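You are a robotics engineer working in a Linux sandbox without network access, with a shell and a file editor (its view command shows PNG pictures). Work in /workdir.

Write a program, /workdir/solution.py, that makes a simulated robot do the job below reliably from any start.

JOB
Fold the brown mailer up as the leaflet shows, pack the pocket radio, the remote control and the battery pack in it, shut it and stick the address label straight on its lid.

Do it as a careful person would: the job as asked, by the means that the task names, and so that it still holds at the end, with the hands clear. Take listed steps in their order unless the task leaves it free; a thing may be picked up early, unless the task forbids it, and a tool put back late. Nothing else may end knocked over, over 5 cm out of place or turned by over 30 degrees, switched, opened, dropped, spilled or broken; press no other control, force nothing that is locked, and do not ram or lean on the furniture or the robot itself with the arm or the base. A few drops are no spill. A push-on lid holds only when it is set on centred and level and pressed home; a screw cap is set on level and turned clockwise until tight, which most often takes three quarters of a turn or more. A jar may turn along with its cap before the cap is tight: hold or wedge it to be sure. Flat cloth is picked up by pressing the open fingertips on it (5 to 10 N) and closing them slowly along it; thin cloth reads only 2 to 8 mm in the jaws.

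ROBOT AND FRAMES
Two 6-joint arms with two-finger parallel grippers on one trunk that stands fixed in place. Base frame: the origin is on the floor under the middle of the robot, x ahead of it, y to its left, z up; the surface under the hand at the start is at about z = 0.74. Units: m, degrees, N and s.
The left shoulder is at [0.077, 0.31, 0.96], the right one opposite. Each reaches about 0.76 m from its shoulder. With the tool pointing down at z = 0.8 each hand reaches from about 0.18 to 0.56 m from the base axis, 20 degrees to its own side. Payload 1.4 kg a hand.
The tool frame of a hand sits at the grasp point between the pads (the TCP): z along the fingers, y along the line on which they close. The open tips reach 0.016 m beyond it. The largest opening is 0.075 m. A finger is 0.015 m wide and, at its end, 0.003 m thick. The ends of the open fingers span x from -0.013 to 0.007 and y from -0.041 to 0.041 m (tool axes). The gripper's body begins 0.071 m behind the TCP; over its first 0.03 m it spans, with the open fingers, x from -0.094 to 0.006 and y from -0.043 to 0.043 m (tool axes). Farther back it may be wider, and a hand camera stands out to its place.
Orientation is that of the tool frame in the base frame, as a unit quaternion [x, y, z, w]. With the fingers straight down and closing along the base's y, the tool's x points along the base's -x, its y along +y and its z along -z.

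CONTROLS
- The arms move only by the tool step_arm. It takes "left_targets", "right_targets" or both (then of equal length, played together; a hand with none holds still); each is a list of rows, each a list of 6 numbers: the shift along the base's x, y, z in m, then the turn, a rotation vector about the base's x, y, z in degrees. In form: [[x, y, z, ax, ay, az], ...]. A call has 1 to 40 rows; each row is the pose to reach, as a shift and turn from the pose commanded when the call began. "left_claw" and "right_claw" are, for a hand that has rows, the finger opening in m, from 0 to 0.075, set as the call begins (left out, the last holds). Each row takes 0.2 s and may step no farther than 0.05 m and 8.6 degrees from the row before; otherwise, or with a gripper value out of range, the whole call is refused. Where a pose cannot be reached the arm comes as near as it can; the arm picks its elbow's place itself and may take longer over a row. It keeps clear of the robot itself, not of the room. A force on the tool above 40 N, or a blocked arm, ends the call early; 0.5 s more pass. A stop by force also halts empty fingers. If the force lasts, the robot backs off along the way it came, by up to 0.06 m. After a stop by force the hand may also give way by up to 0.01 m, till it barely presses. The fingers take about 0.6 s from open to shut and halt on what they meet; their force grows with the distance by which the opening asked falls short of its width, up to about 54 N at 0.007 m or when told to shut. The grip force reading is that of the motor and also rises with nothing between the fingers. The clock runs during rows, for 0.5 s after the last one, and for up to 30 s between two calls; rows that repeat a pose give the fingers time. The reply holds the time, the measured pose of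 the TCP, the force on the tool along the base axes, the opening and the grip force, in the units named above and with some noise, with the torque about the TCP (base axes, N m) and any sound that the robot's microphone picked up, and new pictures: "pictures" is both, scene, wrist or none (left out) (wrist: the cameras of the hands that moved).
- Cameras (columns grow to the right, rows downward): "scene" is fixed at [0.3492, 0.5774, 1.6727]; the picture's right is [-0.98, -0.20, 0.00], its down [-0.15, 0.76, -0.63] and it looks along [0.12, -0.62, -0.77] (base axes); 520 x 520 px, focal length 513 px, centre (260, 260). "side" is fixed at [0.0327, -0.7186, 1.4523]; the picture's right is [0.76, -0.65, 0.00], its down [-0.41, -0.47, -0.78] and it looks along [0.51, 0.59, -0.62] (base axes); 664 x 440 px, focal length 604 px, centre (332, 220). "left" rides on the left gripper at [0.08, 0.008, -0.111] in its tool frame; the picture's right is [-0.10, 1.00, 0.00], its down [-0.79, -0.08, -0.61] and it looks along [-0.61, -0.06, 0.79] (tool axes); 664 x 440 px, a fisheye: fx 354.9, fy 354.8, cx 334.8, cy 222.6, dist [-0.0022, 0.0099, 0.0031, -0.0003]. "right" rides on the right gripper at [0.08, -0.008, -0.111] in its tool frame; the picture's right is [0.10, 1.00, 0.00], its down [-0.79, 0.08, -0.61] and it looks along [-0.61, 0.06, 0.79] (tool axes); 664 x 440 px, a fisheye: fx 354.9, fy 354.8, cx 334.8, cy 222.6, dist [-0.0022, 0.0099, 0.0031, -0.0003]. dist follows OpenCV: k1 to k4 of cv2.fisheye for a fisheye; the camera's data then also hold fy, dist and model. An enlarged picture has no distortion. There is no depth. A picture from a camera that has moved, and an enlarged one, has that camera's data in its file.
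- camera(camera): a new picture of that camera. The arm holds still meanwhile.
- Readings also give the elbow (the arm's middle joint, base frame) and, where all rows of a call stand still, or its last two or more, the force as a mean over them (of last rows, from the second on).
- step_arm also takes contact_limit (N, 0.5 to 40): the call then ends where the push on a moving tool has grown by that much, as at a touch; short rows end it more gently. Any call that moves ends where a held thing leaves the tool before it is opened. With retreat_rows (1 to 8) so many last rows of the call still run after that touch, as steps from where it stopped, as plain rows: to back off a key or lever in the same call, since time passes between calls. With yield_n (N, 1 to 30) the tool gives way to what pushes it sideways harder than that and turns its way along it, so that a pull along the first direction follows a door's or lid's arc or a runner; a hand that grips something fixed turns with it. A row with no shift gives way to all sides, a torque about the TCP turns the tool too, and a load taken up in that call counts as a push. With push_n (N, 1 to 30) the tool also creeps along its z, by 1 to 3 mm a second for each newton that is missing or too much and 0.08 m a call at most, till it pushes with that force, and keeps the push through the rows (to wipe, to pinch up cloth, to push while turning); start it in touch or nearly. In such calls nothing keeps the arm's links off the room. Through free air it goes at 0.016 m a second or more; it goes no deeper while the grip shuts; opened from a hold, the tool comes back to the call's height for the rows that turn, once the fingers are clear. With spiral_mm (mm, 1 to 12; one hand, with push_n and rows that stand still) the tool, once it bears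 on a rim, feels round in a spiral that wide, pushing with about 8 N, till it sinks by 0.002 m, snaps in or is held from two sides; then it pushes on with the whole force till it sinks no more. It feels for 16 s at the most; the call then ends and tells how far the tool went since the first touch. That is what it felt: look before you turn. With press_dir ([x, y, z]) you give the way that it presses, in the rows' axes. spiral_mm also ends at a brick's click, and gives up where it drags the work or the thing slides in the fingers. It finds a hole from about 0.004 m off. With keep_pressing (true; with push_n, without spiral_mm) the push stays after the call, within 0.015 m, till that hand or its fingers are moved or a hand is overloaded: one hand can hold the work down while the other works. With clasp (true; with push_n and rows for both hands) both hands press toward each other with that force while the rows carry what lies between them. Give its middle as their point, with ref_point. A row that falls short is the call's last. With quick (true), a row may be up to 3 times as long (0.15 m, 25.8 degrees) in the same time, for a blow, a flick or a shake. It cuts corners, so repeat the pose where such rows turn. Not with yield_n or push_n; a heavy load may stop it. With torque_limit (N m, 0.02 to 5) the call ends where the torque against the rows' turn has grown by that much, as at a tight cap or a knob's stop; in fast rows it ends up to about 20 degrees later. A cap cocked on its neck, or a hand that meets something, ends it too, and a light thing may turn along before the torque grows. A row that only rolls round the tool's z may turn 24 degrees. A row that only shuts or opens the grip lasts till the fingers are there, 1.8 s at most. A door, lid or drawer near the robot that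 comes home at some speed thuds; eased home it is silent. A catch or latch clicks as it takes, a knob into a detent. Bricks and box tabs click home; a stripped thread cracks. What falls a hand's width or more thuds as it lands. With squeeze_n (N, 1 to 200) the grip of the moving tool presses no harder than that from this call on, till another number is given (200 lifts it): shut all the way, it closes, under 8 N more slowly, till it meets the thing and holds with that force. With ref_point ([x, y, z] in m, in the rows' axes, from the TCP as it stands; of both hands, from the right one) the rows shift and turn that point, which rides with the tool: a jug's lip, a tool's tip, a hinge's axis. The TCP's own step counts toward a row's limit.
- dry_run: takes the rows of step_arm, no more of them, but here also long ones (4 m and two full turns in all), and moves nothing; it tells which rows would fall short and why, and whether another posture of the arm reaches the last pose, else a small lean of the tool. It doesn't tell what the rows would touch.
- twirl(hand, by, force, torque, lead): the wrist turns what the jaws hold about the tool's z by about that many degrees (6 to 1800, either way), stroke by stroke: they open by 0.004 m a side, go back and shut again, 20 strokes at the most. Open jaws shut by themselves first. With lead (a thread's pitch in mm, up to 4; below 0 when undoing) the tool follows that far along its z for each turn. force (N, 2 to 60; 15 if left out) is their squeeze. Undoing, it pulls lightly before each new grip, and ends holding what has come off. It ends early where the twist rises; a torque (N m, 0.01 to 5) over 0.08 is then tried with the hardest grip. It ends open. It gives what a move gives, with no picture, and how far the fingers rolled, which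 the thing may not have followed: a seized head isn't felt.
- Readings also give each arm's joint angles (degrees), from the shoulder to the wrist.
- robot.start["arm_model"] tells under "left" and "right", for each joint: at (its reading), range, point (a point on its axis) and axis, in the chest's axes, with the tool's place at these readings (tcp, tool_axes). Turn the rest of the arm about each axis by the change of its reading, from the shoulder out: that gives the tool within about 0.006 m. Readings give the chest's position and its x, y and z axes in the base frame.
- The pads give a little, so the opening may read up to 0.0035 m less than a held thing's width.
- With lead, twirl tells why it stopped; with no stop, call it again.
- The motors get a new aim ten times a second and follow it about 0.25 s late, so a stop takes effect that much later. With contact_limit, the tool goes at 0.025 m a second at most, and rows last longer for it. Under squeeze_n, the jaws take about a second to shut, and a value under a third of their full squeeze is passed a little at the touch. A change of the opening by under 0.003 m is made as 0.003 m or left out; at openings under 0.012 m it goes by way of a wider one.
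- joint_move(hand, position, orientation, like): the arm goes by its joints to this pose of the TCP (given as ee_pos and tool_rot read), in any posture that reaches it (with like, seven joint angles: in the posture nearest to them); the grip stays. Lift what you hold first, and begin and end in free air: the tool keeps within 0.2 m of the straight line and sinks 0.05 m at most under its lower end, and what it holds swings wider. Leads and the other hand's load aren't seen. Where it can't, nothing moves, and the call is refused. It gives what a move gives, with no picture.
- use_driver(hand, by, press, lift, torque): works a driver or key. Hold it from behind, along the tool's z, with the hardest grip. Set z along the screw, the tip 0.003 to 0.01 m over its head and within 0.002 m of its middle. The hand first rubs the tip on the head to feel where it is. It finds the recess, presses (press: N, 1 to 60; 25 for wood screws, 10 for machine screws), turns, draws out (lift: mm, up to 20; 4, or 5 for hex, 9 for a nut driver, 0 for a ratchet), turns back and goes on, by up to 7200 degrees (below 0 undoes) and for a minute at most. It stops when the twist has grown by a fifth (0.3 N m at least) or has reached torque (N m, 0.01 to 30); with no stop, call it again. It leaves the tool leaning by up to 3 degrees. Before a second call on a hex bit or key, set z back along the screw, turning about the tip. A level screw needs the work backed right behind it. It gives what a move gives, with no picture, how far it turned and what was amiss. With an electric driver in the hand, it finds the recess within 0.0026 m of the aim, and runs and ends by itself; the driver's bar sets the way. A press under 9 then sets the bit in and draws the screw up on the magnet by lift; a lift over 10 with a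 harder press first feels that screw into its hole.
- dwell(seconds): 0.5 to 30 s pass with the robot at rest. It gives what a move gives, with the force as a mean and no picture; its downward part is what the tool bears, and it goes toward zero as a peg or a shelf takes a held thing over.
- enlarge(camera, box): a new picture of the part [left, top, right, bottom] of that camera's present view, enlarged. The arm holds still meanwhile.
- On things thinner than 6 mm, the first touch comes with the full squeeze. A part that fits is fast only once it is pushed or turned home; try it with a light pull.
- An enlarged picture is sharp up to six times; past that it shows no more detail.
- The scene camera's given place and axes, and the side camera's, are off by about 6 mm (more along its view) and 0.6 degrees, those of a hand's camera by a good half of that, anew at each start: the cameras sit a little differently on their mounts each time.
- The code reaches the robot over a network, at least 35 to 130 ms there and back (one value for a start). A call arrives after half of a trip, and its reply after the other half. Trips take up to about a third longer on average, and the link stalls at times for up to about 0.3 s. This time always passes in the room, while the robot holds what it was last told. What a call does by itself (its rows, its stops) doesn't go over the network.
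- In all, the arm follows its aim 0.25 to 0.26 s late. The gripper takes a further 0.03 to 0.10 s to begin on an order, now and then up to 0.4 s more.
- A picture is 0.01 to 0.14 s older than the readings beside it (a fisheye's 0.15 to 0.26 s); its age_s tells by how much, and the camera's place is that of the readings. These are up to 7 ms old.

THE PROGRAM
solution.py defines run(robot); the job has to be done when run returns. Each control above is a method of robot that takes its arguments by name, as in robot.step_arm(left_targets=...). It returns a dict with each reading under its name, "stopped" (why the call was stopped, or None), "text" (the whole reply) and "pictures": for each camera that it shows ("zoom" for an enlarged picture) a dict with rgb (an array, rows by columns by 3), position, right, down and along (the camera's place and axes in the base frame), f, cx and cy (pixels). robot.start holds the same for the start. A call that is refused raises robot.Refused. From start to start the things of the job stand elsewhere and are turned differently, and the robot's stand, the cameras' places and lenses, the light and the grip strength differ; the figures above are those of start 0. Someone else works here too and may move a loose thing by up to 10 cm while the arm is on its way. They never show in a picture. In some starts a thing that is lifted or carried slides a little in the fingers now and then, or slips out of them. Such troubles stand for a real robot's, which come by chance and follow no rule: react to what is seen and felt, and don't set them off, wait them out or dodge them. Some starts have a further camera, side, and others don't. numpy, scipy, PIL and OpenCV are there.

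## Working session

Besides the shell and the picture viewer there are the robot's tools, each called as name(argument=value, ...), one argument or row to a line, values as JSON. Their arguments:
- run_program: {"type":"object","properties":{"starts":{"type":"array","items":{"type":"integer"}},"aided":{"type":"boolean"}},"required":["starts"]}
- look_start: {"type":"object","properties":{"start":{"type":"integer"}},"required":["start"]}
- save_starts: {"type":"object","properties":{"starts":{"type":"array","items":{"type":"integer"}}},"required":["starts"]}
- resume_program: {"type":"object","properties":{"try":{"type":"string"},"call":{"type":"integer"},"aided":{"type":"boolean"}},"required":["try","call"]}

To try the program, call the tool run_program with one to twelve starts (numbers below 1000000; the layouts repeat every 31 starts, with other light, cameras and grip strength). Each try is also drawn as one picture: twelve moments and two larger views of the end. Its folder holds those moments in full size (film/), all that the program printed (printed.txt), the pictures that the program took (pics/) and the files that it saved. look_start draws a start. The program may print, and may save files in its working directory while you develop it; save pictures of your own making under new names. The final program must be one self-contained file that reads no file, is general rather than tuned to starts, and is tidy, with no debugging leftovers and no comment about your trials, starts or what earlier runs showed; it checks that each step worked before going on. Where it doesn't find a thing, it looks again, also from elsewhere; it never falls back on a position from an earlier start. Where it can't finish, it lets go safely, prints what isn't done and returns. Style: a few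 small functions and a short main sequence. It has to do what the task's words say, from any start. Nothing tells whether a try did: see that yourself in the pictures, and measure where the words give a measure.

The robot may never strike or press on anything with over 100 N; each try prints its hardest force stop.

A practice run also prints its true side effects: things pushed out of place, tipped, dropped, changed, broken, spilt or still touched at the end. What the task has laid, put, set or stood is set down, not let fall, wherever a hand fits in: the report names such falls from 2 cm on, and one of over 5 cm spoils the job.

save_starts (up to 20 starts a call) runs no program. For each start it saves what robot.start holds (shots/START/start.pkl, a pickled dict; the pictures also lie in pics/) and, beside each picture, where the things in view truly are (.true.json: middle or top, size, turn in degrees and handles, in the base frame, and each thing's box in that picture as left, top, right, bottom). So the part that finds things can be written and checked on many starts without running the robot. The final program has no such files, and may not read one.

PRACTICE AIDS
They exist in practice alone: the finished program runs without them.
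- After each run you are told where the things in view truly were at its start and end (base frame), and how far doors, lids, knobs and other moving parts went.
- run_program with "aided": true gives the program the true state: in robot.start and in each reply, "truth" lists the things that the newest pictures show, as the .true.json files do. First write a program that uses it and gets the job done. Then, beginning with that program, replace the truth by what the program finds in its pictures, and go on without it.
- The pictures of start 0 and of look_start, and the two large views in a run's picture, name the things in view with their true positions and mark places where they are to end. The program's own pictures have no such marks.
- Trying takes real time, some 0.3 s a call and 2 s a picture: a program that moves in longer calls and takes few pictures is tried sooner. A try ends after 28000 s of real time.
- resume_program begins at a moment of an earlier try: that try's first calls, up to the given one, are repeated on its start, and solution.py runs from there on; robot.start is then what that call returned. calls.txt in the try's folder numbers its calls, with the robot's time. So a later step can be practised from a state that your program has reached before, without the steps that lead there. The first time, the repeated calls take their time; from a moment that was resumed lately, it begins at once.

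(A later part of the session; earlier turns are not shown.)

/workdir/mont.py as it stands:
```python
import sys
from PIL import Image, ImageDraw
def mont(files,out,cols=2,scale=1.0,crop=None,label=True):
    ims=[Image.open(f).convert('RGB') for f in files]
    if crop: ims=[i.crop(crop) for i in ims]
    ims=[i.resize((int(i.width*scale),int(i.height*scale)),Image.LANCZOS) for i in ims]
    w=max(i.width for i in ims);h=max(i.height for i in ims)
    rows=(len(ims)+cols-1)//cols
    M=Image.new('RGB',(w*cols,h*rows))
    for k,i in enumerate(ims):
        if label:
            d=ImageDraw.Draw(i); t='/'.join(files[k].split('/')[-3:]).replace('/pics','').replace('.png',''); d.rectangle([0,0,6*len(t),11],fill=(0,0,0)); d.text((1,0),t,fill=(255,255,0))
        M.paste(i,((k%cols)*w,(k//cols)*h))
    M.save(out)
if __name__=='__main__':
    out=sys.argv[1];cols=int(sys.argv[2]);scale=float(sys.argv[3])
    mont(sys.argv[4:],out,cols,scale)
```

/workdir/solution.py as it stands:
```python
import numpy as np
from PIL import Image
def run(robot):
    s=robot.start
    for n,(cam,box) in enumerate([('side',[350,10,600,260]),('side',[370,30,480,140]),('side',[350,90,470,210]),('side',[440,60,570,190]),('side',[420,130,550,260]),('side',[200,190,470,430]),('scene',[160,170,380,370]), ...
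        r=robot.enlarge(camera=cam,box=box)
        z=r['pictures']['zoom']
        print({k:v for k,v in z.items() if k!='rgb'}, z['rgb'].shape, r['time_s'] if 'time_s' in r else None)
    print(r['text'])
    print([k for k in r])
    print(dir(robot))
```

View /workdir/v/a.png

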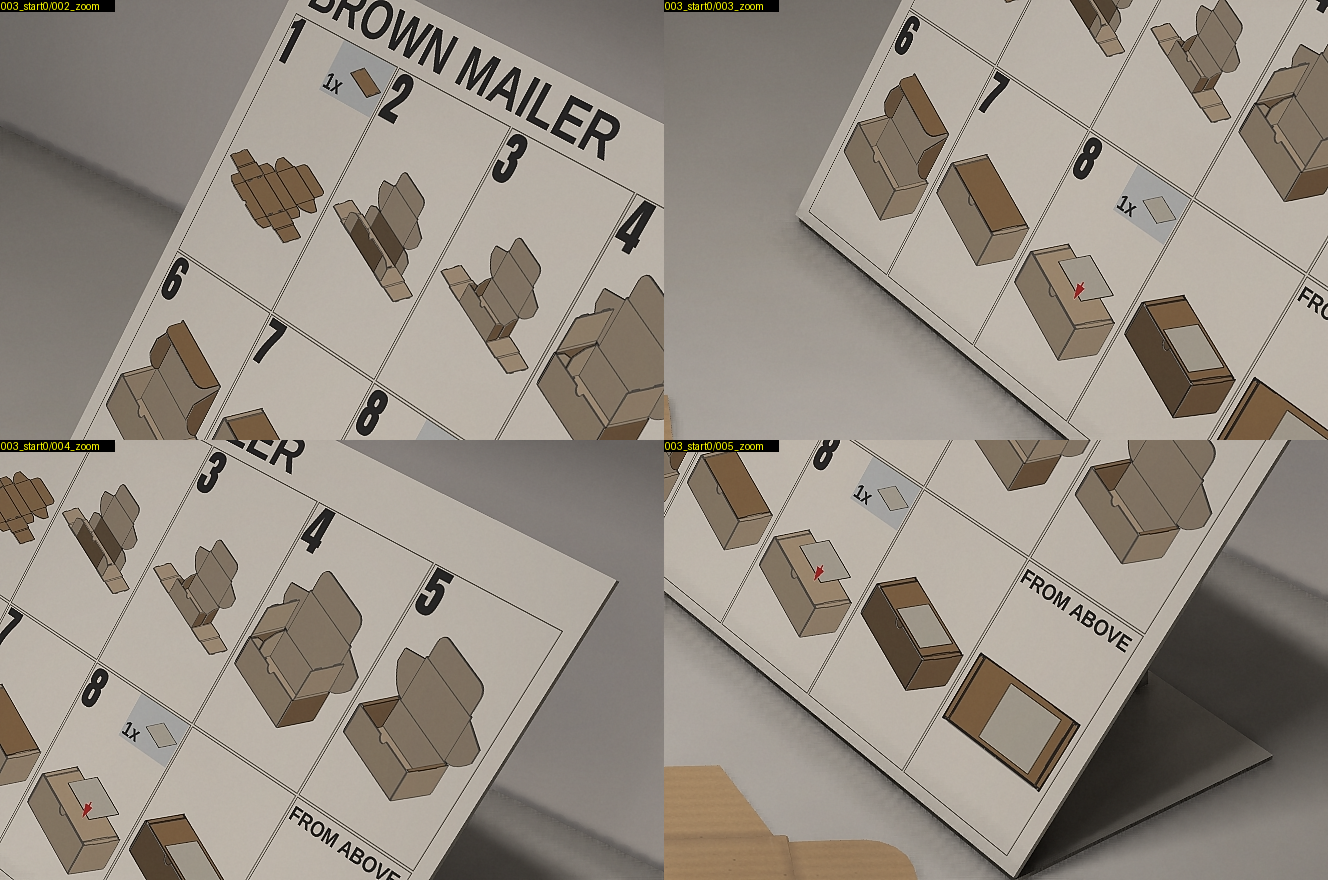

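View /workdir/v/b.png

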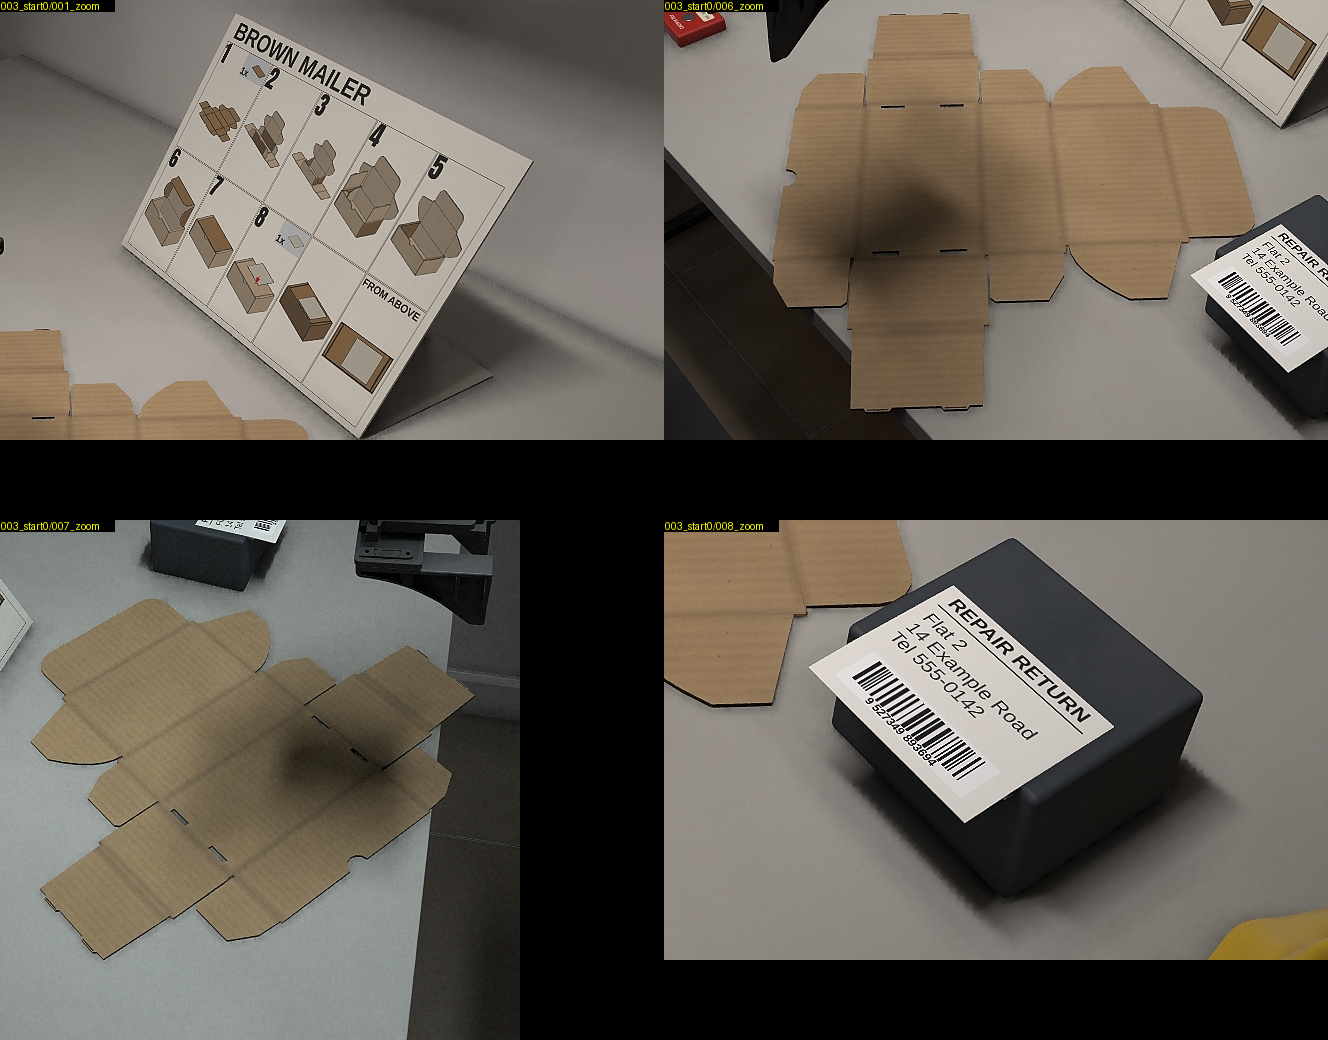

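```bash
cd /workdir; cat > summ.py <<'E'
import json,pickle,glob,numpy as np
for s in list(range(33))+[62,100,1000]:
    T={}
    for c in ['scene','side','left','right']:
        try:
            for t in json.load(open(f'shots/{s}/pics/000_{c}.true.json'))['things']: T[t['name']]=t
        except FileNotFoundError: pass
    st=pickle.load(open(f'shots/{s}/start.pkl','rb'))
    o=f'{s:3d} '
    for n,t in T.items():
        if 'moves' in t or 'inside' in n: continue
    for n in ['brown mailer','address label','pocket radio','remote control','battery pack']:
        t=T.get(n)
        if t: o+='%s(%.2f %.2f %.3f|%d|%s) '%(n.split()[1][0] if n[0] in 'ba' and n!='battery pack' else n[:2],*t['centre'],t['yaw'],'x'.join('%d'%round(x*1000) for x in t['size']))
        else: o+=n+' none '
    print(o, [n for n in T if 'mailer' not in n and n not in ['address label','pocket radio','remote control','battery pack']])
E
python3 summ.py; python3 mont.py v/a.png 4 0.7 shots/{1,2,3,4,5,6,7,8,9,10,11,12}/pics/000_scene.png
```

```text
  0 m(0.45 -0.14 0.741|-129|196x108x3) l(0.53 -0.47 0.815|-98|100x91x0) po(0.41 0.21 0.748|-94|90x54x16) re(0.49 0.25 0.748|-89|124x38x16) ba(0.59 0.23 0.748|-75|52x30x16)  []
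  1 m(0.33 0.02 0.741|-88|196x108x3) l(0.39 -0.35 0.815|-75|100x91x0) po(0.29 0.33 0.748|-97|90x54x16) re(0.41 0.36 0.748|-92|124x38x16) ba(0.47 0.34 0.748|-71|52x30x16)  []
  2 m(0.41 -0.12 0.741|-87|196x108x3) l(0.50 -0.50 0.815|-99|100x91x0) po(0.41 0.19 0.748|-93|90x54x16) re(0.50 0.21 0.748|-99|124x38x16) ba(0.59 0.15 0.748|-115|52x30x16)  []
  3 m(0.39 -0.01 0.741|-63|196x108x3) l(0.49 -0.31 0.815|-94|100x91x0) po(0.34 0.30 0.748|-126|90x54x16) re(0.45 0.32 0.748|-91|124x38x16) ba(0.55 0.30 0.748|-84|52x30x16)  ['label feeder', 'duster']
  4 m(0.31 -0.18 0.741|-99|196x108x3) l(0.40 -0.51 0.815|-84|100x91x0) po(0.28 0.18 0.748|-70|90x54x16) re(0.38 0.21 0.748|-89|124x38x16) ba(0.45 0.14 0.748|-79|52x30x16)  []
  5 m(0.43 -0.06 0.741|-76|196x108x3) l(0.52 -0.35 0.815|-117|100x91x0) po(0.39 0.29 0.748|-102|90x54x16) re(0.48 0.27 0.748|-97|124x38x16) ba(0.56 0.25 0.748|-100|52x30x16)  []
  6 m(0.43 -0.14 0.741|-69|196x108x3) l(0.48 -0.52 0.815|-94|100x91x0) po(0.39 0.15 0.748|-112|90x54x16) re(0.48 0.20 0.748|-95|124x38x16) ba(0.55 0.16 0.748|-62|52x30x16)  []
  7 m(0.38 -0.11 0.741|-119|196x108x3) l(0.44 -0.45 0.815|-83|100x91x0) po(0.34 0.23 0.748|-86|90x54x16) re(0.43 0.24 0.748|-83|124x38x16) ba(0.54 0.21 0.748|-120|52x30x16)  []
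  8 m(0.41 0.01 0.741|-97|196x108x3) l(0.46 -0.33 0.815|-75|100x91x0) po(0.31 0.32 0.748|-84|90x54x16) re(0.42 0.36 0.748|-92|124x38x16) ba(0.48 0.34 0.748|-85|52x30x16)  []
  9 m(0.42 -0.15 0.741|-131|196x108x3) l(0.47 -0.51 0.815|-72|100x91x0) po(0.35 0.18 0.748|-77|90x54x16) re(0.42 0.21 0.748|-97|124x38x16) ba(0.54 0.14 0.748|-104|52x30x16)  ['teal shorts']
 10 m(0.42 -0.07 0.741|-112|196x108x3) l(0.52 -0.37 0.815|-107|100x91x0) po(0.37 0.25 0.748|-88|90x54x16) re(0.51 0.33 0.748|-117|124x38x16) ba(0.56 0.21 0.748|-98|52x30x16)  ['label feeder']
 11 m(0.47 -0.06 0.741|-100|196x108x3) l(0.53 -0.38 0.815|-61|100x91x0) po(0.40 0.33 0.748|-87|90x54x16) re(0.49 0.34 0.748|-94|124x38x16) ba(0.57 0.27 0.748|-62|52x30x16)  ['label feeder', 'duster']
 12 m(0.34 -0.14 0.741|-74|196x108x3) l(0.44 -0.49 0.815|-90|100x91x0) po(0.26 0.16 0.748|-88|90x54x16) re(0.41 0.18 0.748|-83|124x38x16) ba(0.47 0.14 0.748|-89|52x30x16)  ['teal shorts']
 13 m(0.46 -0.08 0.741|-93|196x108x3) l(0.55 -0.41 0.815|-102|100x91x0) po(0.38 0.27 0.748|-111|90x54x16) re(0.48 0.28 0.748|-72|124x38x16) ba(0.56 0.24 0.748|-101|52x30x16)  ['label feeder', 'duster', 'teal shorts']
 14 m(0.38 -0.08 0.741|-82|196x108x3) l(0.45 -0.43 0.815|-71|100x91x0) po(0.33 0.22 0.748|-82|90x54x16) re(0.46 0.28 0.748|-116|124x38x16) ba(0.55 0.19 0.748|-96|52x30x16)  []
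 15 m(0.37 -0.13 0.741|-109|196x108x3) l(0.48 -0.48 0.815|-86|100x91x0) po(0.33 0.20 0.748|-84|90x54x16) re(0.43 0.25 0.748|-108|124x38x16) ba(0.53 0.23 0.748|-71|52x30x16)  []
 16 m(0.38 -0.04 0.741|-68|196x108x3) l(0.41 -0.37 0.815|-66|100x91x0) po(0.28 0.33 0.748|-78|90x54x16) re(0.40 0.32 0.748|-119|124x38x16) ba(0.49 0.34 0.748|-84|52x30x16)  []
 17 m(0.46 -0.06 0.741|-73|196x108x3) l(0.55 -0.45 0.815|-58|100x91x0) po(0.42 0.28 0.748|-88|90x54x16) re(0.55 0.28 0.748|-101|124x38x16) ba(0.62 0.29 0.748|-94|52x30x16)  ['label feeder', 'duster']
 18 m(0.36 -0.12 0.741|-125|196x108x3) l(0.41 -0.52 0.815|-94|100x91x0) po(0.30 0.16 0.748|-99|90x54x16) re(0.40 0.20 0.748|-61|124x38x16) ba(0.49 0.15 0.748|-96|52x30x16)  []
 19 m(0.33 0.06 0.741|-61|196x108x3) l(0.39 -0.31 0.815|-82|100x91x0) po(0.28 0.39 0.748|-74|90x54x16) re(0.37 0.43 0.748|-88|124x38x16) ba(0.49 0.34 0.748|-67|52x30x16)  []
 20 m(0.48 0.02 0.741|-96|196x108x3) l(0.59 -0.30 0.815|-103|100x91x0) po(0.45 0.33 0.748|-86|90x54x16) re(0.54 0.38 0.748|-94|124x38x16) ba(0.60 0.26 0.748|-115|52x30x16)  []
 21 m(0.37 -0.12 0.741|-71|196x108x3) l(0.43 -0.44 0.815|-69|100x91x0) po(0.35 0.22 0.748|-90|90x54x16) re(0.43 0.28 0.748|-96|124x38x16) ba(0.52 0.18 0.748|-67|52x30x16)  ['label feeder']
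 22 m(0.31 -0.04 0.741|-83|196x108x3) l(0.44 -0.40 0.815|-57|100x91x0) po(0.28 0.29 0.748|-60|90x54x16) re(0.39 0.28 0.748|-70|124x38x16) ba(0.49 0.23 0.748|-122|52x30x16)  []
 23 m(0.30 -0.11 0.741|-71|196x108x3) l(0.43 -0.47 0.815|-94|100x91x0) po(0.29 0.22 0.748|-76|90x54x16) re(0.41 0.27 0.748|-91|124x38x16) ba(0.48 0.21 0.748|-53|52x30x16)  []
 24 m(0.32 -0.01 0.741|-109|196x108x3) l(0.38 -0.37 0.815|-63|100x91x0) po(0.27 0.31 0.748|-81|90x54x16) re(0.36 0.38 0.748|-86|124x38x16) ba(0.45 0.29 0.748|-108|52x30x16)  []
 25 m(0.40 0.04 0.741|-98|196x108x3) l(0.51 -0.32 0.815|-126|100x91x0) po(0.42 0.33 0.748|-92|90x54x16) re(0.50 0.33 0.748|-75|124x38x16) ba(0.59 0.34 0.748|-108|52x30x16)  ['label feeder', 'duster']
 26 m(0.39 0.01 0.741|-97|196x108x3) l(0.42 -0.28 0.815|-114|100x91x0) po(0.26 0.35 0.748|-107|90x54x16) re(0.35 0.39 0.748|-81|124x38x16) ba(0.50 0.36 0.748|-68|52x30x16)  ['label feeder', 'duster']
 27 m(0.31 0.04 0.741|-102|196x108x3) l(0.39 -0.33 0.815|-84|100x91x0) po(0.30 0.34 0.748|-110|90x54x16) re(0.38 0.39 0.748|-90|124x38x16) ba(0.45 0.34 0.748|-91|52x30x16)  []
 28 m(0.31 -0.17 0.741|-108|196x108x3) l(0.46 -0.49 0.815|-64|100x91x0) po(0.30 0.19 0.748|-80|90x54x16) re(0.38 0.18 0.748|-93|124x38x16) ba(0.45 0.17 0.748|-108|52x30x16)  []
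 29 m(0.38 -0.04 0.741|-105|196x108x3) l(0.43 -0.38 0.815|-72|100x91x0) po(0.33 0.25 0.748|-113|90x54x16) re(0.42 0.30 0.748|-98|124x38x16) ba(0.50 0.26 0.748|-63|52x30x16)  []
 30 m(0.42 -0.15 0.741|-92|196x108x3) l(0.43 -0.47 0.815|-90|100x91x0) po(0.35 0.18 0.748|-79|90x54x16) re(0.43 0.19 0.748|-79|124x38x16) ba(0.52 0.11 0.748|-52|52x30x16)  []
 31 m(0.45 -0.14 0.741|-129|196x108x3) l(0.53 -0.47 0.815|-98|100x91x0) po(0.41 0.21 0.748|-94|90x54x16) re(0.49 0.25 0.748|-89|124x38x16) ba(0.59 0.23 0.748|-75|52x30x16)  []
 32 m(0.33 0.02 0.741|-88|196x108x3) l(0.39 -0.35 0.815|-75|100x91x0) po(0.29 0.33 0.748|-97|90x54x16) re(0.41 0.36 0.748|-92|124x38x16) ba(0.47 0.34 0.748|-71|52x30x16)  []
 62 m(0.45 -0.14 0.741|-129|196x108x3) l(0.53 -0.47 0.815|-98|100x91x0) po(0.41 0.21 0.748|-94|90x54x16) re(0.49 0.25 0.748|-89|124x38x16) ba(0.59 0.23 0.748|-75|52x30x16)  []
100 m(0.38 -0.11 0.741|-119|196x108x3) l(0.44 -0.45 0.815|-83|100x91x0) po(0.34 0.23 0.748|-86|90x54x16) re(0.43 0.24 0.748|-83|124x38x16) ba(0.54 0.21 0.748|-120|52x30x16)  []
1000 m(0.41 0.01 0.741|-97|196x108x3) l(0.46 -0.33 0.815|-75|100x91x0) po(0.31 0.32 0.748|-84|90x54x16) re(0.42 0.36 0.748|-92|124x38x16) ba(0.48 0.34 0.748|-85|52x30x16)  []
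```

View /workdir/v/a.png

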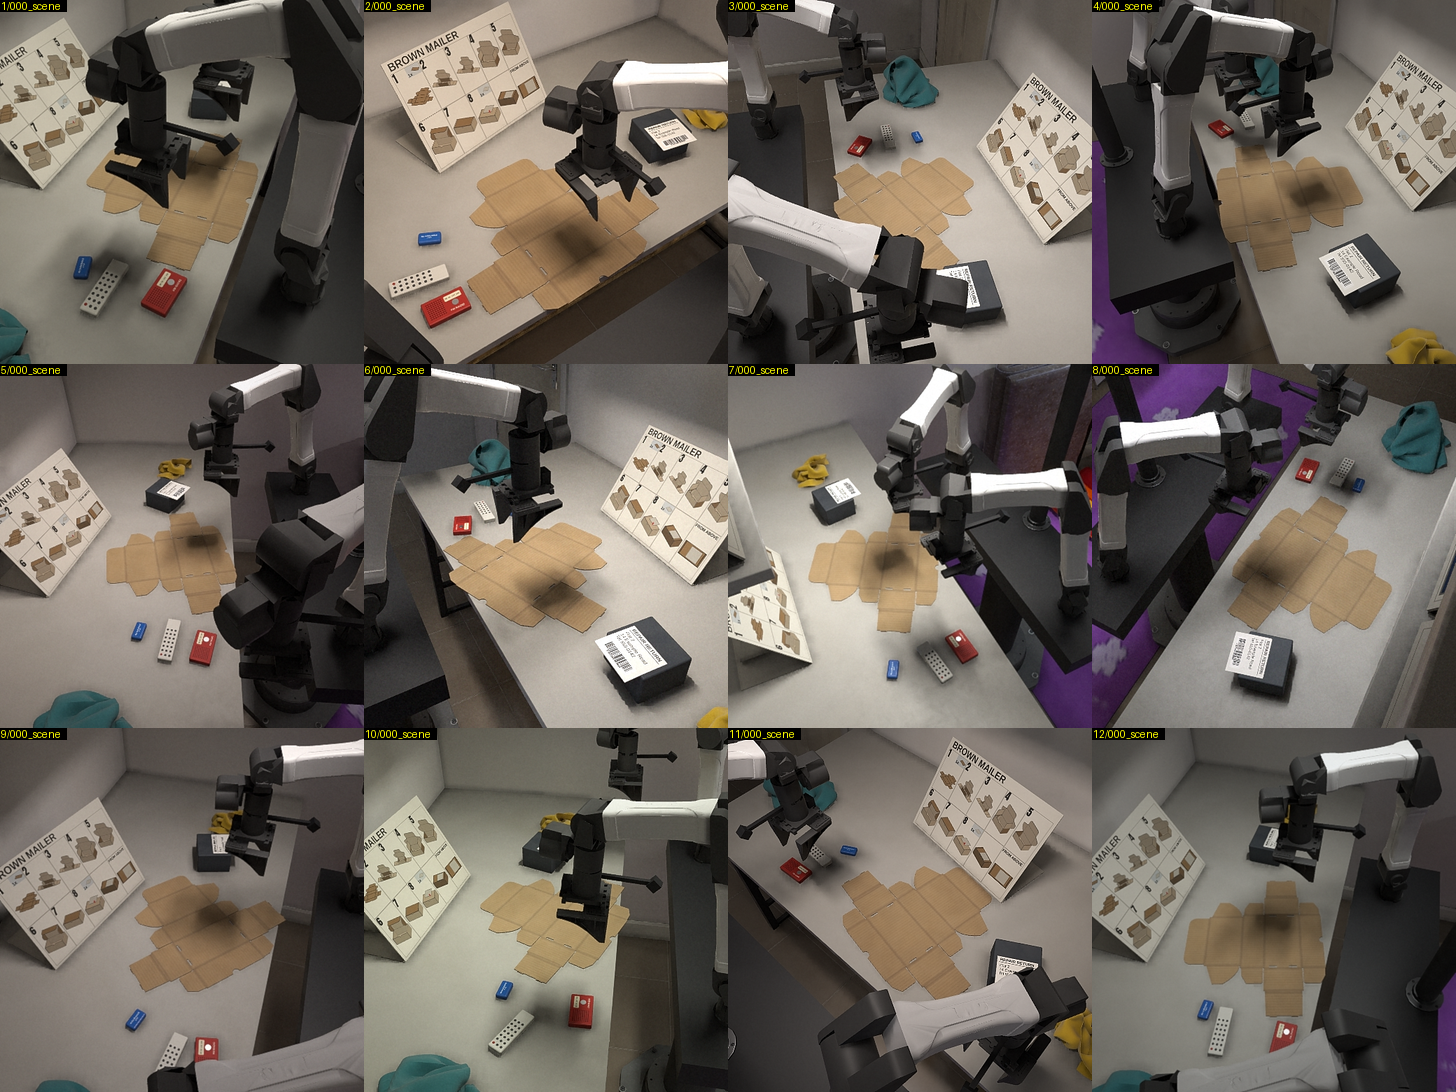

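```bash
cd /workdir; cat > geo.py <<'E'
import json,pickle,glob,numpy as np,collections
P=collections.defaultdict(list)
for s in list(range(31)):
    T={}
    for c in ['scene','side','left','right']:
        for t in json.load(open(f'shots/{s}/pics/000_{c}.true.json'))['things']: T[t['name']]=t
    m=T['brown mailer']; a=np.radians(m['yaw']); c=np.array(m['centre'])
    R=np.array([[np.cos(a),-np.sin(a),0],[np.sin(a),np.cos(a),0],[0,0,1]])
    for n,t in T.items():
        if n=='brown mailer': continue
        for k in ['centre','pivot','top']:
            if k in t: P[n,k].append(R.T@(np.array(t[k])-c))
        if 'handles' in t: P[n,'handle'].append(R.T@(np.array(t['handles'][0])-c))
        if 'axis' in t: P[n,'axis'].append(R.T@np.array(t['axis']))
        if 'shut_open' in t: P[n,'so'].append(np.array(t['shut_open'])/1000)
        if 'size' in t and 'moves' not in t: P[n,'size'].append(np.array(t['size']))
for k in sorted(P):
    v=np.array(P[k])*1000
    if k[1] in('axis',): print(k,len(v),np.round(v.mean(0)/1000,1))
    elif k[1]!='so': print(k,len(v),np.round(v.mean(0),1),np.round(v.std(0),1))
E
python3 geo.py
```

```text
('address label', 'centre') 31 [319.5  91.9  74. ] [ 45.1 112.8   0. ]
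('address label', 'size') 31 [100.  91.   0.] [0. 0. 0.]
('battery pack', 'centre') 31 [-295.2  114.2    7. ] [ 54.2 112.    0. ]
('battery pack', 'size') 31 [52. 30. 16.] [0. 0. 0.]
('brown mailer back wall', 'axis') 20 [ 1. -0.  0.]
('brown mailer back wall', 'centre') 20 [ 0. 88.  0.] [0.4 0.4 0. ]
('brown mailer back wall', 'pivot') 20 [ 0.1 54.   0. ] [0.3 0.3 0. ]
('brown mailer front wall', 'axis') 28 [-1.  0.  0.]
('brown mailer front wall', 'centre') 28 [  0.  -87.7   0. ] [0.6 0.4 0. ]
('brown mailer front wall', 'pivot') 28 [  0.  -54.1   0. ] [0.6 0.5 0. ]
('brown mailer inside', 'size') 31 [152.  81.] [0. 0.]
('brown mailer inside', 'top') 31 [0. 4. 2.] [0.4 0.4 0. ]
('brown mailer left back ear', 'axis') 12 [-0.  1.  0.]
('brown mailer left back ear', 'centre') 12 [-118.7   86.6    0. ] [0.6 0.6 0. ]
('brown mailer left back ear', 'handle') 12 [-136.8   82.8    0. ] [0.5 0.8 0. ]
('brown mailer left back ear', 'pivot') 12 [-94.8  88.8   0. ] [0.6 0.7 0. ]
('brown mailer left front ear', 'axis') 26 [0. 1. 0.]
('brown mailer left front ear', 'centre') 26 [-118.8  -86.5    0. ] [0.6 0.7 0. ]
('brown mailer left front ear', 'handle') 26 [-136.9  -82.7    0. ] [0.6 0.8 0. ]
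('brown mailer left front ear', 'pivot') 26 [-94.8 -88.6   0. ] [0.6 0.6 0. ]
('brown mailer left inner wall', 'axis') 17 [-0.  1.  0.]
('brown mailer left inner wall', 'centre') 17 [-2.065e+02  1.000e-01  0.000e+00] [0.3 1.2 0. ]
('brown mailer left inner wall', 'handle') 17 [-2.324e+02  1.000e-01  0.000e+00] [0.3 1.3 0. ]
('brown mailer left inner wall', 'pivot') 17 [-173.1    0.     0. ] [0.3 1.1 0. ]
('brown mailer left lid wing', 'axis') 4 [-0.  1.  0.]
('brown mailer left lid wing', 'centre') 4 [-112.4  174.1    0. ] [0.7 0.7 0. ]
('brown mailer left lid wing', 'handle') 4 [-138.2  184.     0. ] [0.7 0.5 0. ]
('brown mailer left lid wing', 'pivot') 4 [-87.5 172.6   0. ] [0.3 0.6 0. ]
('brown mailer left outer wall', 'axis') 25 [0. 1. 0.]
('brown mailer left outer wall', 'centre') 25 [-1.325e+02  1.000e-01  0.000e+00] [0.4 0.8 0. ]
('brown mailer left outer wall', 'pivot') 25 [-98.3   0.    0. ] [0.5 0.6 0. ]
('brown mailer left wall top', 'axis') 21 [0. 1. 0.]
('brown mailer left wall top', 'centre') 21 [-169.9    0.     0. ] [0.4 0.9 0. ]
('brown mailer left wall top', 'pivot') 21 [-1.661e+02  1.000e-01  0.000e+00] [0.3 0.8 0. ]
('brown mailer lid', 'axis') 4 [ 1. -0.  0.]
('brown mailer lid', 'centre') 4 [  0.2 174.8   0. ] [0.3 0.3 0. ]
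('brown mailer lid', 'pivot') 4 [  0.3 122.2   0. ] [0.3 0.3 0. ]
('brown mailer right back ear', 'axis') 19 [-0. -1.  0.]
('brown mailer right back ear', 'centre') 19 [119.1  86.3   0. ] [0.5 0.6 0. ]
('brown mailer right back ear', 'handle') 19 [137.1  82.5   0. ] [0.5 0.6 0. ]
('brown mailer right back ear', 'pivot') 19 [95.1 88.4  0. ] [0.4 0.6 0. ]
('brown mailer right front ear', 'axis') 26 [ 0. -1.  0.]
('brown mailer right front ear', 'centre') 26 [119.  -86.6   0. ] [0.6 0.7 0. ]
('brown mailer right front ear', 'handle') 26 [137.1 -82.9   0. ] [0.7 0.7 0. ]
('brown mailer right front ear', 'pivot') 26 [ 95.  -88.9   0. ] [0.7 0.6 0. ]
('brown mailer right inner wall', 'axis') 25 [-0. -1.  0.]
('brown mailer right inner wall', 'centre') 25 [206.7  -0.3   0. ] [0.4 1.1 0. ]
('brown mailer right inner wall', 'handle') 25 [ 2.324e+02 -2.000e-01  0.000e+00] [0.4 1.2 0. ]
('brown mailer right inner wall', 'pivot') 25 [ 1.731e+02 -1.000e-01  0.000e+00] [0.5 0.9 0. ]
('brown mailer right lid wing', 'axis') 6 [ 0. -1.  0.]
('brown mailer right lid wing', 'centre') 6 [112.4 174.    0. ] [0.8 0.4 0. ]
('brown mailer right lid wing', 'handle') 6 [137.8 184.1   0. ] [0.8 0.4 0. ]
('brown mailer right lid wing', 'pivot') 6 [ 87.1 172.6   0. ] [0.7 0.5 0. ]
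('brown mailer right outer wall', 'axis') 27 [-0. -1.  0.]
('brown mailer right outer wall', 'centre') 27 [ 1.325e+02 -1.000e-01  0.000e+00] [0.4 0.7 0. ]
('brown mailer right outer wall', 'pivot') 27 [98.4 -0.1  0. ] [0.4 0.7 0. ]
('brown mailer right wall top', 'axis') 28 [-0. -1.  0.]
('brown mailer right wall top', 'centre') 28 [169.8  -0.2   0. ] [0.4 0.8 0. ]
('brown mailer right wall top', 'pivot') 28 [166.4  -0.3   0. ] [0.3 0.9 0. ]
('duster', 'centre') 6 [543.3  73.   20. ] [ 32.5 131.2   0. ]
('label feeder', 'centre') 8 [318.7 101.5  36. ] [44.2 92.1  0. ]
('label feeder', 'size') 8 [120. 118.  75.] [0. 0. 0.]
('pocket radio', 'centre') 31 [-304.6  -60.     7. ] [ 41.4 108.    0. ]
('pocket radio', 'size') 31 [90. 54. 16.] [0. 0. 0.]
('remote control', 'centre') 31 [-335.8   30.9    7. ] [ 36.3 127.    0. ]
('remote control', 'size') 31 [124.  38.  16.] [0. 0. 0.]
('teal shorts', 'centre') 3 [-579.6   76.    35. ] [ 55.7 261.9   0. ]
```

```bash
cd /workdir; mkdir -p exp
cat > exp/lib0.py <<'E'
import numpy as np, cv2, pickle, time
from scipy.spatial.transform import Rotation as Rot, Slerp
np.set_printoptions(precision=4,suppress=True,linewidth=160)
HANDS=('left','right')
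def rv(v): return Rot.from_rotvec(np.array(v,float),degrees=True).as_matrix()
def unit(v): v=np.array(v,float); return v/np.linalg.norm(v)
DOWN=np.diag([-1.,1,-1])
def frame(z,y):
    z=unit(z); y=unit(np.array(y,float)-z*np.dot(y,z)); return np.c_[np.cross(y,z),y,z]
class Bot:
    def __init__(s,robot,cmd=None):
        s.r=robot; s.last=dict(robot.start); s.log=[]
        s.cmd=cmd or {h:s.read(h) for h in HANDS}
    def read(s,h): return np.array(s.last[h+'_ee_pos']),Rot.from_quat(s.last[h+'_tool_rot']).as_matrix()
    def rows(s,h,way,step,turn):
        p,R=s.cmd[h]; out=[]
        for q,Q in way:
            q=np.array(q,float); Q=R if Q is None else Q
            w=Rot.from_matrix(Q@R.T).as_rotvec(degrees=True)
            n=int(max(1,np.ceil(np.linalg.norm(q-p)/step),np.ceil(np.linalg.norm(w)/turn)))
            out+=[(p+(q-p)*k/n,rv(w*k/n)@R) for k in range(1,n+1)]
            p,R=q,Q
        return out
    def go(s,left=None,right=None,step=.04,turn=8,hold=0,**kw):
        P={h:s.rows(h,w,step,turn) for h,w in (('left',left),('right',right)) if w is not None}
        n=max(len(v) for v in P.values())+hold
        for h in P: P[h]+= [P[h][-1]]*(n-len(P[h]))
        for a in range(0,n,40):
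            k=dict(kw)
            if a+40<n: k.pop('pictures',None)
            for h in P:
                p,R=s.cmd[h]
                k[h+'_targets']=[[*map(float,q-p),*map(float,Rot.from_matrix(Q@R.T).as_rotvec(degrees=True))] for q,Q in P[h][a:a+40]]
                s.cmd[h]=P[h][a:a+40][-1]
            r=s.r.step_arm(**k); s.last.update(r)
            s.log.append(({h:s.cmd[h] for h in HANDS},{k:v for k,v in r.items() if k!='pictures'}))
            if r['stopped']: print('STOP',r['stopped']); break
        return r
    def show(s,h,tag=''):
        p,R=s.read(h); c,C=s.cmd[h]
        print(tag,h,'t',s.last['time_s'],'cmd',c,'err',np.round((p-c)*1e3,1),np.round(Rot.from_matrix(R@C.T).as_rotvec(degrees=True),1),'F',s.last[h+'_ft_force'],'op',s.last[h+'_opening'],'q',np.round(s.last[h+'_joint angles']).astype(int))
def project(cam,P):
    d=np.asarray(P,float)-cam['position']; x,y,z=d@cam['right'],d@cam['down'],d@cam['along']
    if 'dist' in cam:
        r=np.hypot(x,y)+1e-12; t=np.arctan2(r,z); k=cam['dist']; t=t*(1+k[0]*t**2+k[1]*t**4+k[2]*t**6+k[3]*t**8)
        return np.stack([cam['f']*t*x/r+cam['cx'],cam['fy']*t*y/r+cam['cy']],-1)
    return np.stack([cam['f']*x/z+cam['cx'],cam['f']*y/z+cam['cy']],-1)
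def zoom(b,name,P,half):
    cam=b.r.start['pictures'][name]; u=project(cam,P); H,W=cam['rgb'].shape[:2]
    w=half*cam['f']/np.dot(np.array(P)-cam['position'],cam['along']); hw=w*W/H
    box=[int(max(0,u[0]-hw)),int(max(0,u[1]-w)),int(min(W,u[0]+hw)),int(min(H,u[1]+w))]
    return b.r.enlarge(camera=name,box=box)
E
cat > exp/e1.py <<'E'
def run(robot):
    b=Bot(robot)
    r=b.go(left=[([.25,.45,1.0],DOWN)],right=[([.2,-.45,1.1],DOWN)],pictures='both')
    print(r['text']); print([k for k in r])
    c=np.array([.41,-.12,.741]); a=np.radians(-87); M=rv([0,0,-87])
    for X,Y in [(.12,-.02),(-.12,-.02),(.06,.19),(-.06,.19)]:
        zoom(b,'scene',c+M@[X,Y,0],.14)
    zoom(b,'scene',c+M@[0,.08,0],.28)
    zoom(b,'side',c+M@[0,.08,0],.24)
    cam=robot.start['pictures']['side']; print(cam['position'],cam['along'])
    for yaw in (0,45,90,-45,-90):
        for op in ((0.075,0.0) if yaw in (0,90,-45) else (0.0,)):
            r=b.go(right=[([.4,-.15,.85],rv([0,0,yaw])@DOWN)],right_claw=op,hold=4,pictures='wrist')
            b.show('right',yaw)
            zoom(b,'side',[.42,-.15,.92],.12)
            zoom(b,'scene',[.42,-.15,.92],.12)
    pickle.dump(b.log,open('log.pkl','wb'))
E
cat exp/lib0.py exp/e1.py > solution.py
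```

```text
(no output)
```

run_program(
  starts=[2],
)

```text
start 2: the program ran to its end; ended at 24 s after 31 calls; force stops 0; side effects: none; picture: runs/004_start2/film.png
truly, at the start (base frame, m): brown mailer middle [0.409, -0.117, 0.741], turned -87.0 degrees; pocket radio middle [0.41, 0.188, 0.748], turned -93.0 degrees; brown mailer inside top [0.413, -0.116, 0.743], turned -87.0 degrees; remote control middle [0.496, 0.21, 0.748], turned -99.0 degrees; battery pack middle [0.588, 0.146, 0.748], turned -115.0 degrees; address label middle [0.504, -0.5, 0.815], turned -99.0 degrees; brown mailer front wall middle [0.321, -0.121, 0.741], turned to 0.0 degrees (shut 90.0, open 0.0); brown mailer right front ear middle [0.329, -0.24, 0.741], turned to -0.0 degrees (shut 90.0, open 0.0); brown mailer left front ear middle [0.317, -0.002, 0.741], turned to -0.0 degrees (shut 90.0, open 0.0); brown mailer right outer wall middle [0.416, -0.249, 0.741], turned to -0.0 degrees (shut 90.0, open 0.0); brown mailer left outer wall middle [0.402, 0.016, 0.741], turned to -0.0 degrees (shut 90.0, open 0.0); brown mailer right wall top middle [0.418, -0.286, 0.741], turned to 0.0 degrees (shut 90.0, open 0.0); brown mailer back wall middle [0.497, -0.112, 0.741], turned to -0.0 degrees (shut 90.0, open 0.0); brown mailer left wall top middle [0.4, 0.053, 0.741], turned to 0.0 degrees (shut 90.0, open 0.0); brown mailer right back ear middle [0.502, -0.231, 0.741], turned to 0.0 degrees (shut 90.0, open 0.0); brown mailer right inner wall middle [0.419, -0.323, 0.741], turned to 0.0 degrees (shut 90.0, open 0.0)
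truly, at the end (base frame, m): brown mailer middle [0.4, -0.112, 0.742], turned -85.0 degrees; pocket radio middle [0.41, 0.188, 0.748], turned -93.0 degrees; brown mailer inside top [0.404, -0.112, 0.743], turned -85.0 degrees; remote control middle [0.496, 0.21, 0.748], turned -99.0 degrees; battery pack middle [0.588, 0.146, 0.748], turned -115.0 degrees; address label middle [0.504, -0.5, 0.815], turned -99.0 degrees; brown mailer left back ear middle [0.475, 0.014, 0.742], turned to 0.1 degrees (shut 90.0, open 0.0); brown mailer left outer wall middle [0.388, 0.02, 0.741], turned to -0.0 degrees (shut 90.0, open 0.0); brown mailer left wall top middle [0.384, 0.057, 0.742], turned to 0.2 degrees (shut 90.0, open 0.0); brown mailer back wall middle [0.488, -0.104, 0.741], turned to 0.0 degrees (shut 90.0, open 0.0); brown mailer left lid wing middle [0.563, 0.016, 0.742], turned to 0.0 degrees (shut 90.0, open 0.0); brown mailer left inner wall middle [0.381, 0.094, 0.742], turned to 0.1 degrees (shut 90.0, open 0.0); brown mailer left front ear middle [0.303, -0.002, 0.742], turned to 0.0 degrees (shut 90.0, open 0.0); brown mailer lid middle [0.574, -0.096, 0.742], turned to 0.0 degrees (shut 90.0, open 0.0); brown mailer front wall middle [0.313, -0.12, 0.742], turned to 0.0 degrees (shut 90.0, open 0.0); brown mailer right back ear middle [0.497, -0.222, 0.742], turned to 0.0 degrees (shut 90.0, open 0.0)
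truly, parts that move: brown mailer front wall turns from 90 (shut) to 0 (open) degrees: 0 at the start, 0 to 0 on the way, 0 at the end; brown mailer right front ear turns from 90 (shut) to 0 (open) degrees: -0 at the start, -0 to -0 on the way, -0 at the end; brown mailer left front ear turns from 90 (shut) to 0 (open) degrees: -0 at the start, -0 to -0 on the way, 0 at the end; brown mailer right outer wall turns from 90 (shut) to 0 (open) degrees: -0 at the start, -0 to -0 on the way, -0 at the end; brown mailer left outer wall turns from 90 (shut) to 0 (open) degrees: -0 at the start, -0 to -0 on the way, -0 at the end; brown mailer right wall top turns from 90 (shut) to 0 (open) degrees: 0 at the start, 0 to 0 on the way, 0 at the end; brown mailer back wall turns from 90 (shut) to 0 (open) degrees: -0 at the start, -0 to -0 on the way, 0 at the end; brown mailer left wall top turns from 90 (shut) to 0 (open) degrees: 0 at the start, 0 to 0.2 on the way, 0.2 at the end
]
left_opening: 0.0751
left_gripper_force: 0.0
left_joint angles: [-32.5, 1.9, 0.0, 98.2, 79.8, 90.2, -32.5]
left_elbow: [0.0839, 0.315, 1.2239]
right_ee_pos: [0.2499, -0.3011, 1.0291]
right_tool_rot: [-0.002, 1.0, 0.003, -0.004]
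right_ft_force: [0.6, 0.3, -1.0]
right_wrist_torque: [-0.02, 0.01, 0.0]
right_opening: 0.0751
right_gripper_force: 0.1
right_joint angles: [-0.4, -7.0, 0.0, 100.0, 87.4, 89.7, -0.6]
right_elbow: [0.048, -0.2999, 1.222]
right hand out of reach, approached as far as the arm can: row 6 (row 6: joint 4 at its end (1 is at the shoulder); short by 0.024 m and 0.0 degrees)
left joints allow a turn about the tool's z of: [80.0, -160.0]
right joints allow a turn about the tool's z of: [50.0, -50.0]
chest position: [0.0, -0.0001, 0.9599]
chest axes: [[1.0, 0.0, 0.0], [0.0, 1.0, 0.0], [0.0, 0.0, 1.0]]
['stopped', 'text', 'time_s', 'left_ee_pos', 'left_tool_rot', 'left_ft_force', 'left_wrist_torque', 'left_opening', 'left_gripper_force', 'left_joint angles', 'left_elbow', 'right_ee_pos', 'right_tool_rot', 'right_ft_force', 'right_wrist_torque', 'right_opening', 'right_gripper_force', 'right_joint angles', 'right_elbow', 'right hand out of reach, approached as far as the arm can', "left joints allow a turn about the tool's z of", "right joints allow a turn about the tool's z of", 'chest position', 'chest axes', 'pictures']
[ 0.4331 -0.7719  1.6462] [ 0.0881  0.5912 -0.8017]
0 right t 5.6 cmd [ 0.4  -0.15  0.85] err [ 51.4 148.5 -60.9] [ 1.1 -0.7  0.2] F [-8.0, -5.8, 0.5] op 0.0751 q [34 72  0 34 72 90 34]
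0 right t 7.7 cmd [ 0.4  -0.15  0.85] err [ 52.  149.2 -63.3] [ 0.7 -0.5 -0. ] F [-5.2, -3.2, 0.3] op 0.0 q [34 74  0 32 74 90 34]
45 right t 10.4 cmd [ 0.4  -0.15  0.85] err [ 49.6 147.5 -89. ] [ 0.3 -0.  -0.5] F [-14.7, -12.2, -1.5] op 0.0 q [38 81  0 22 76 90 -7]
90 right t 13.1 cmd [ 0.4  -0.15  0.85] err [ 49.  145.8 -76.2] [-0.6  1.1 -0.6] F [7.9, 5.1, -0.7] op 0.0751 q [ 41  72   0  38  71  90 -48]
90 right t 15.1 cmd [ 0.4  -0.15  0.85] err [ 48.3 145.9 -73.9] [-0.6  1.1 -0.4] F [4.1, 3.8, -0.9] op 0.0 q [ 41  72   0  38  71  90 -48]
-45 right t 20.0 cmd [ 0.4  -0.15  0.85] err [ 48.1 151.2 -69.9] [0.3 0.  0.5] F [5.0, 3.1, -1.1] op 0.0751 q [33 62  0 56 62 90 77]
-45 right t 22.2 cmd [ 0.4  -0.15  0.85] err [ 46.1 149.1 -72.9] [-0.3  0.2  0.3] F [-0.1, -0.8, -1.6] op 0.0 q [33 62  0 56 62 90 77]
-90 right t 24.1 cmd [ 0.4  -0.15  0.85] err [ 48.  146.7 -73.4] [-0.5  0.5  5.4] F [2.3, 1.1, -1.5] op 0.0 q [ 33  55   0  71  55  90 118]
```

```bash
cd /workdir; ls runs; d=$(ls -d runs/*start2|tail -1); ls $d $d/pics | grep -v json | tr '\n' ' '; cat $d/printed.txt | cut -c1-250
```

```text
003_start0
004_start2
runs/004_start2: calls.txt film film.png log.pkl pics printed.txt solution.py  runs/004_start2/pics: 000_left.png 000_right.png 000_scene.png 000_side.png 001_left.png 001_right.png 001_scene.png 002_zoom.png 003_zoom.png 004_zoom.png 005_zoom.png 006_zoom.png 007_zoom.png 008_right.png 009_zoom.png 010_zoom.png 011_right.png 013_zoom.png 014_zoom.png 015_right.png 016_zoom.png 017_zoom.png 018_right.png 020_zoom.png 021_zoom.png 022_right.png 023_zoom.png 024_zoom.png 025_right.png 027_zoom.png 028_zoom.png 029_right.png 030_zoom.png 031_zoom.png 032_right.png 033_zoom.png 034_zoom.png time_s: 1.8
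left_ee_pos: [0.2525, 0.4514, 0.9996]
left_tool_rot: [0.0, 1.0, 0.002, -0.001]
left_ft_force: [2.3, 0.2, 1.1]
left_wrist_torque: [0.03, 0.02, 0.05]
left_opening: 0.0751
left_gripper_force: 0.0
left_joint angles: [-32.5, 1.9, 0.0, 98.2, 79.8, 90.2, -32.5]
left_elbow: [0.0839, 0.315, 1.2239]
right_ee_pos: [0.2499, -0.3011, 1.0291]
right_tool_rot: [-0.002, 1.0, 0.003, -0.004]
right_ft_force: [0.6, 0.3, -1.0]
right_wrist_torque: [-0.02, 0.01, 0.0]
right_opening: 0.0751
right_gripper_force: 0.1
right_joint angles: [-0.4, -7.0, 0.0, 100.0, 87.4, 89.7, -0.6]
right_elbow: [0.048, -0.2999, 1.222]
right hand out of reach, approached as far as the arm can: row 6 (row 6: joint 4 at its end (1 is at the shoulder); short by 0.024 m and 0.0 degrees)
left joints allow a turn about the tool's z of: [80.0, -160.0]
right joints allow a turn about the tool's z of: [50.0, -50.0]
chest position: [0.0, -0.0001, 0.9599]
chest axes: [[1.0, 0.0, 0.0], [0.0, 1.0, 0.0], [0.0, 0.0, 1.0]]
['stopped', 'text', 'time_s', 'left_ee_pos', 'left_tool_rot', 'left_ft_force', 'left_wrist_torque', 'left_opening', 'left_gripper_force', 'left_joint angles', 'left_elbow', 'right_ee_pos', 'right_tool_rot', 'right_ft_force', 'right_wrist_torque', 'ri
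[ 0.4331 -0.7719  1.6462] [ 0.0881  0.5912 -0.8017]
0 right t 5.6 cmd [ 0.4  -0.15  0.85] err [ 51.4 148.5 -60.9] [ 1.1 -0.7  0.2] F [-8.0, -5.8, 0.5] op 0.0751 q [34 72  0 34 72 90 34]
0 right t 7.7 cmd [ 0.4  -0.15  0.85] err [ 52.  149.2 -63.3] [ 0.7 -0.5 -0. ] F [-5.2, -3.2, 0.3] op 0.0 q [34 74  0 32 74 90 34]
45 right t 10.4 cmd [ 0.4  -0.15  0.85] err [ 49.6 147.5 -89. ] [ 0.3 -0.  -0.5] F [-14.7, -12.2, -1.5] op 0.0 q [38 81  0 22 76 90 -7]
90 right t 13.1 cmd [ 0.4  -0.15  0.85] err [ 49.  145.8 -76.2] [-0.6  1.1 -0.6] F [7.9, 5.1, -0.7] op 0.0751 q [ 41  72   0  38  71  90 -48]
90 right t 15.1 cmd [ 0.4  -0.15  0.85] err [ 48.3 145.9 -73.9] [-0.6  1.1 -0.4] F [4.1, 3.8, -0.9] op 0.0 q [ 41  72   0  38  71  90 -48]
-45 right t 20.0 cmd [ 0.4  -0.15  0.85] err [ 48.1 151.2 -69.9] [0.3 0.  0.5] F [5.0, 3.1, -1.1] op 0.0751 q [33 62  0 56 62 90 77]
-45 right t 22.2 cmd [ 0.4  -0.15  0.85] err [ 46.1 149.1 -72.9] [-0.3  0.2  0.3] F [-0.1, -0.8, -1.6] op 0.0 q [33 62  0 56 62 90 77]
-90 right t 24.1 cmd [ 0.4  -0.15  0.85] err [ 48.  146.7 -73.4] [-0.5  0.5  5.4] F [2.3, 1.1, -1.5] op 0.0 q [ 33  55   0  71  55  90 118]
```

```bash
cd /workdir; d=runs/004_start2/pics; python3 mont.py v/a.png 3 0.8 $d/006_zoom.png $d/007_zoom.png $d/008_right.png $d/010_zoom.png $d/011_right.png $d/028_zoom.png
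```

```text
(no output)
```

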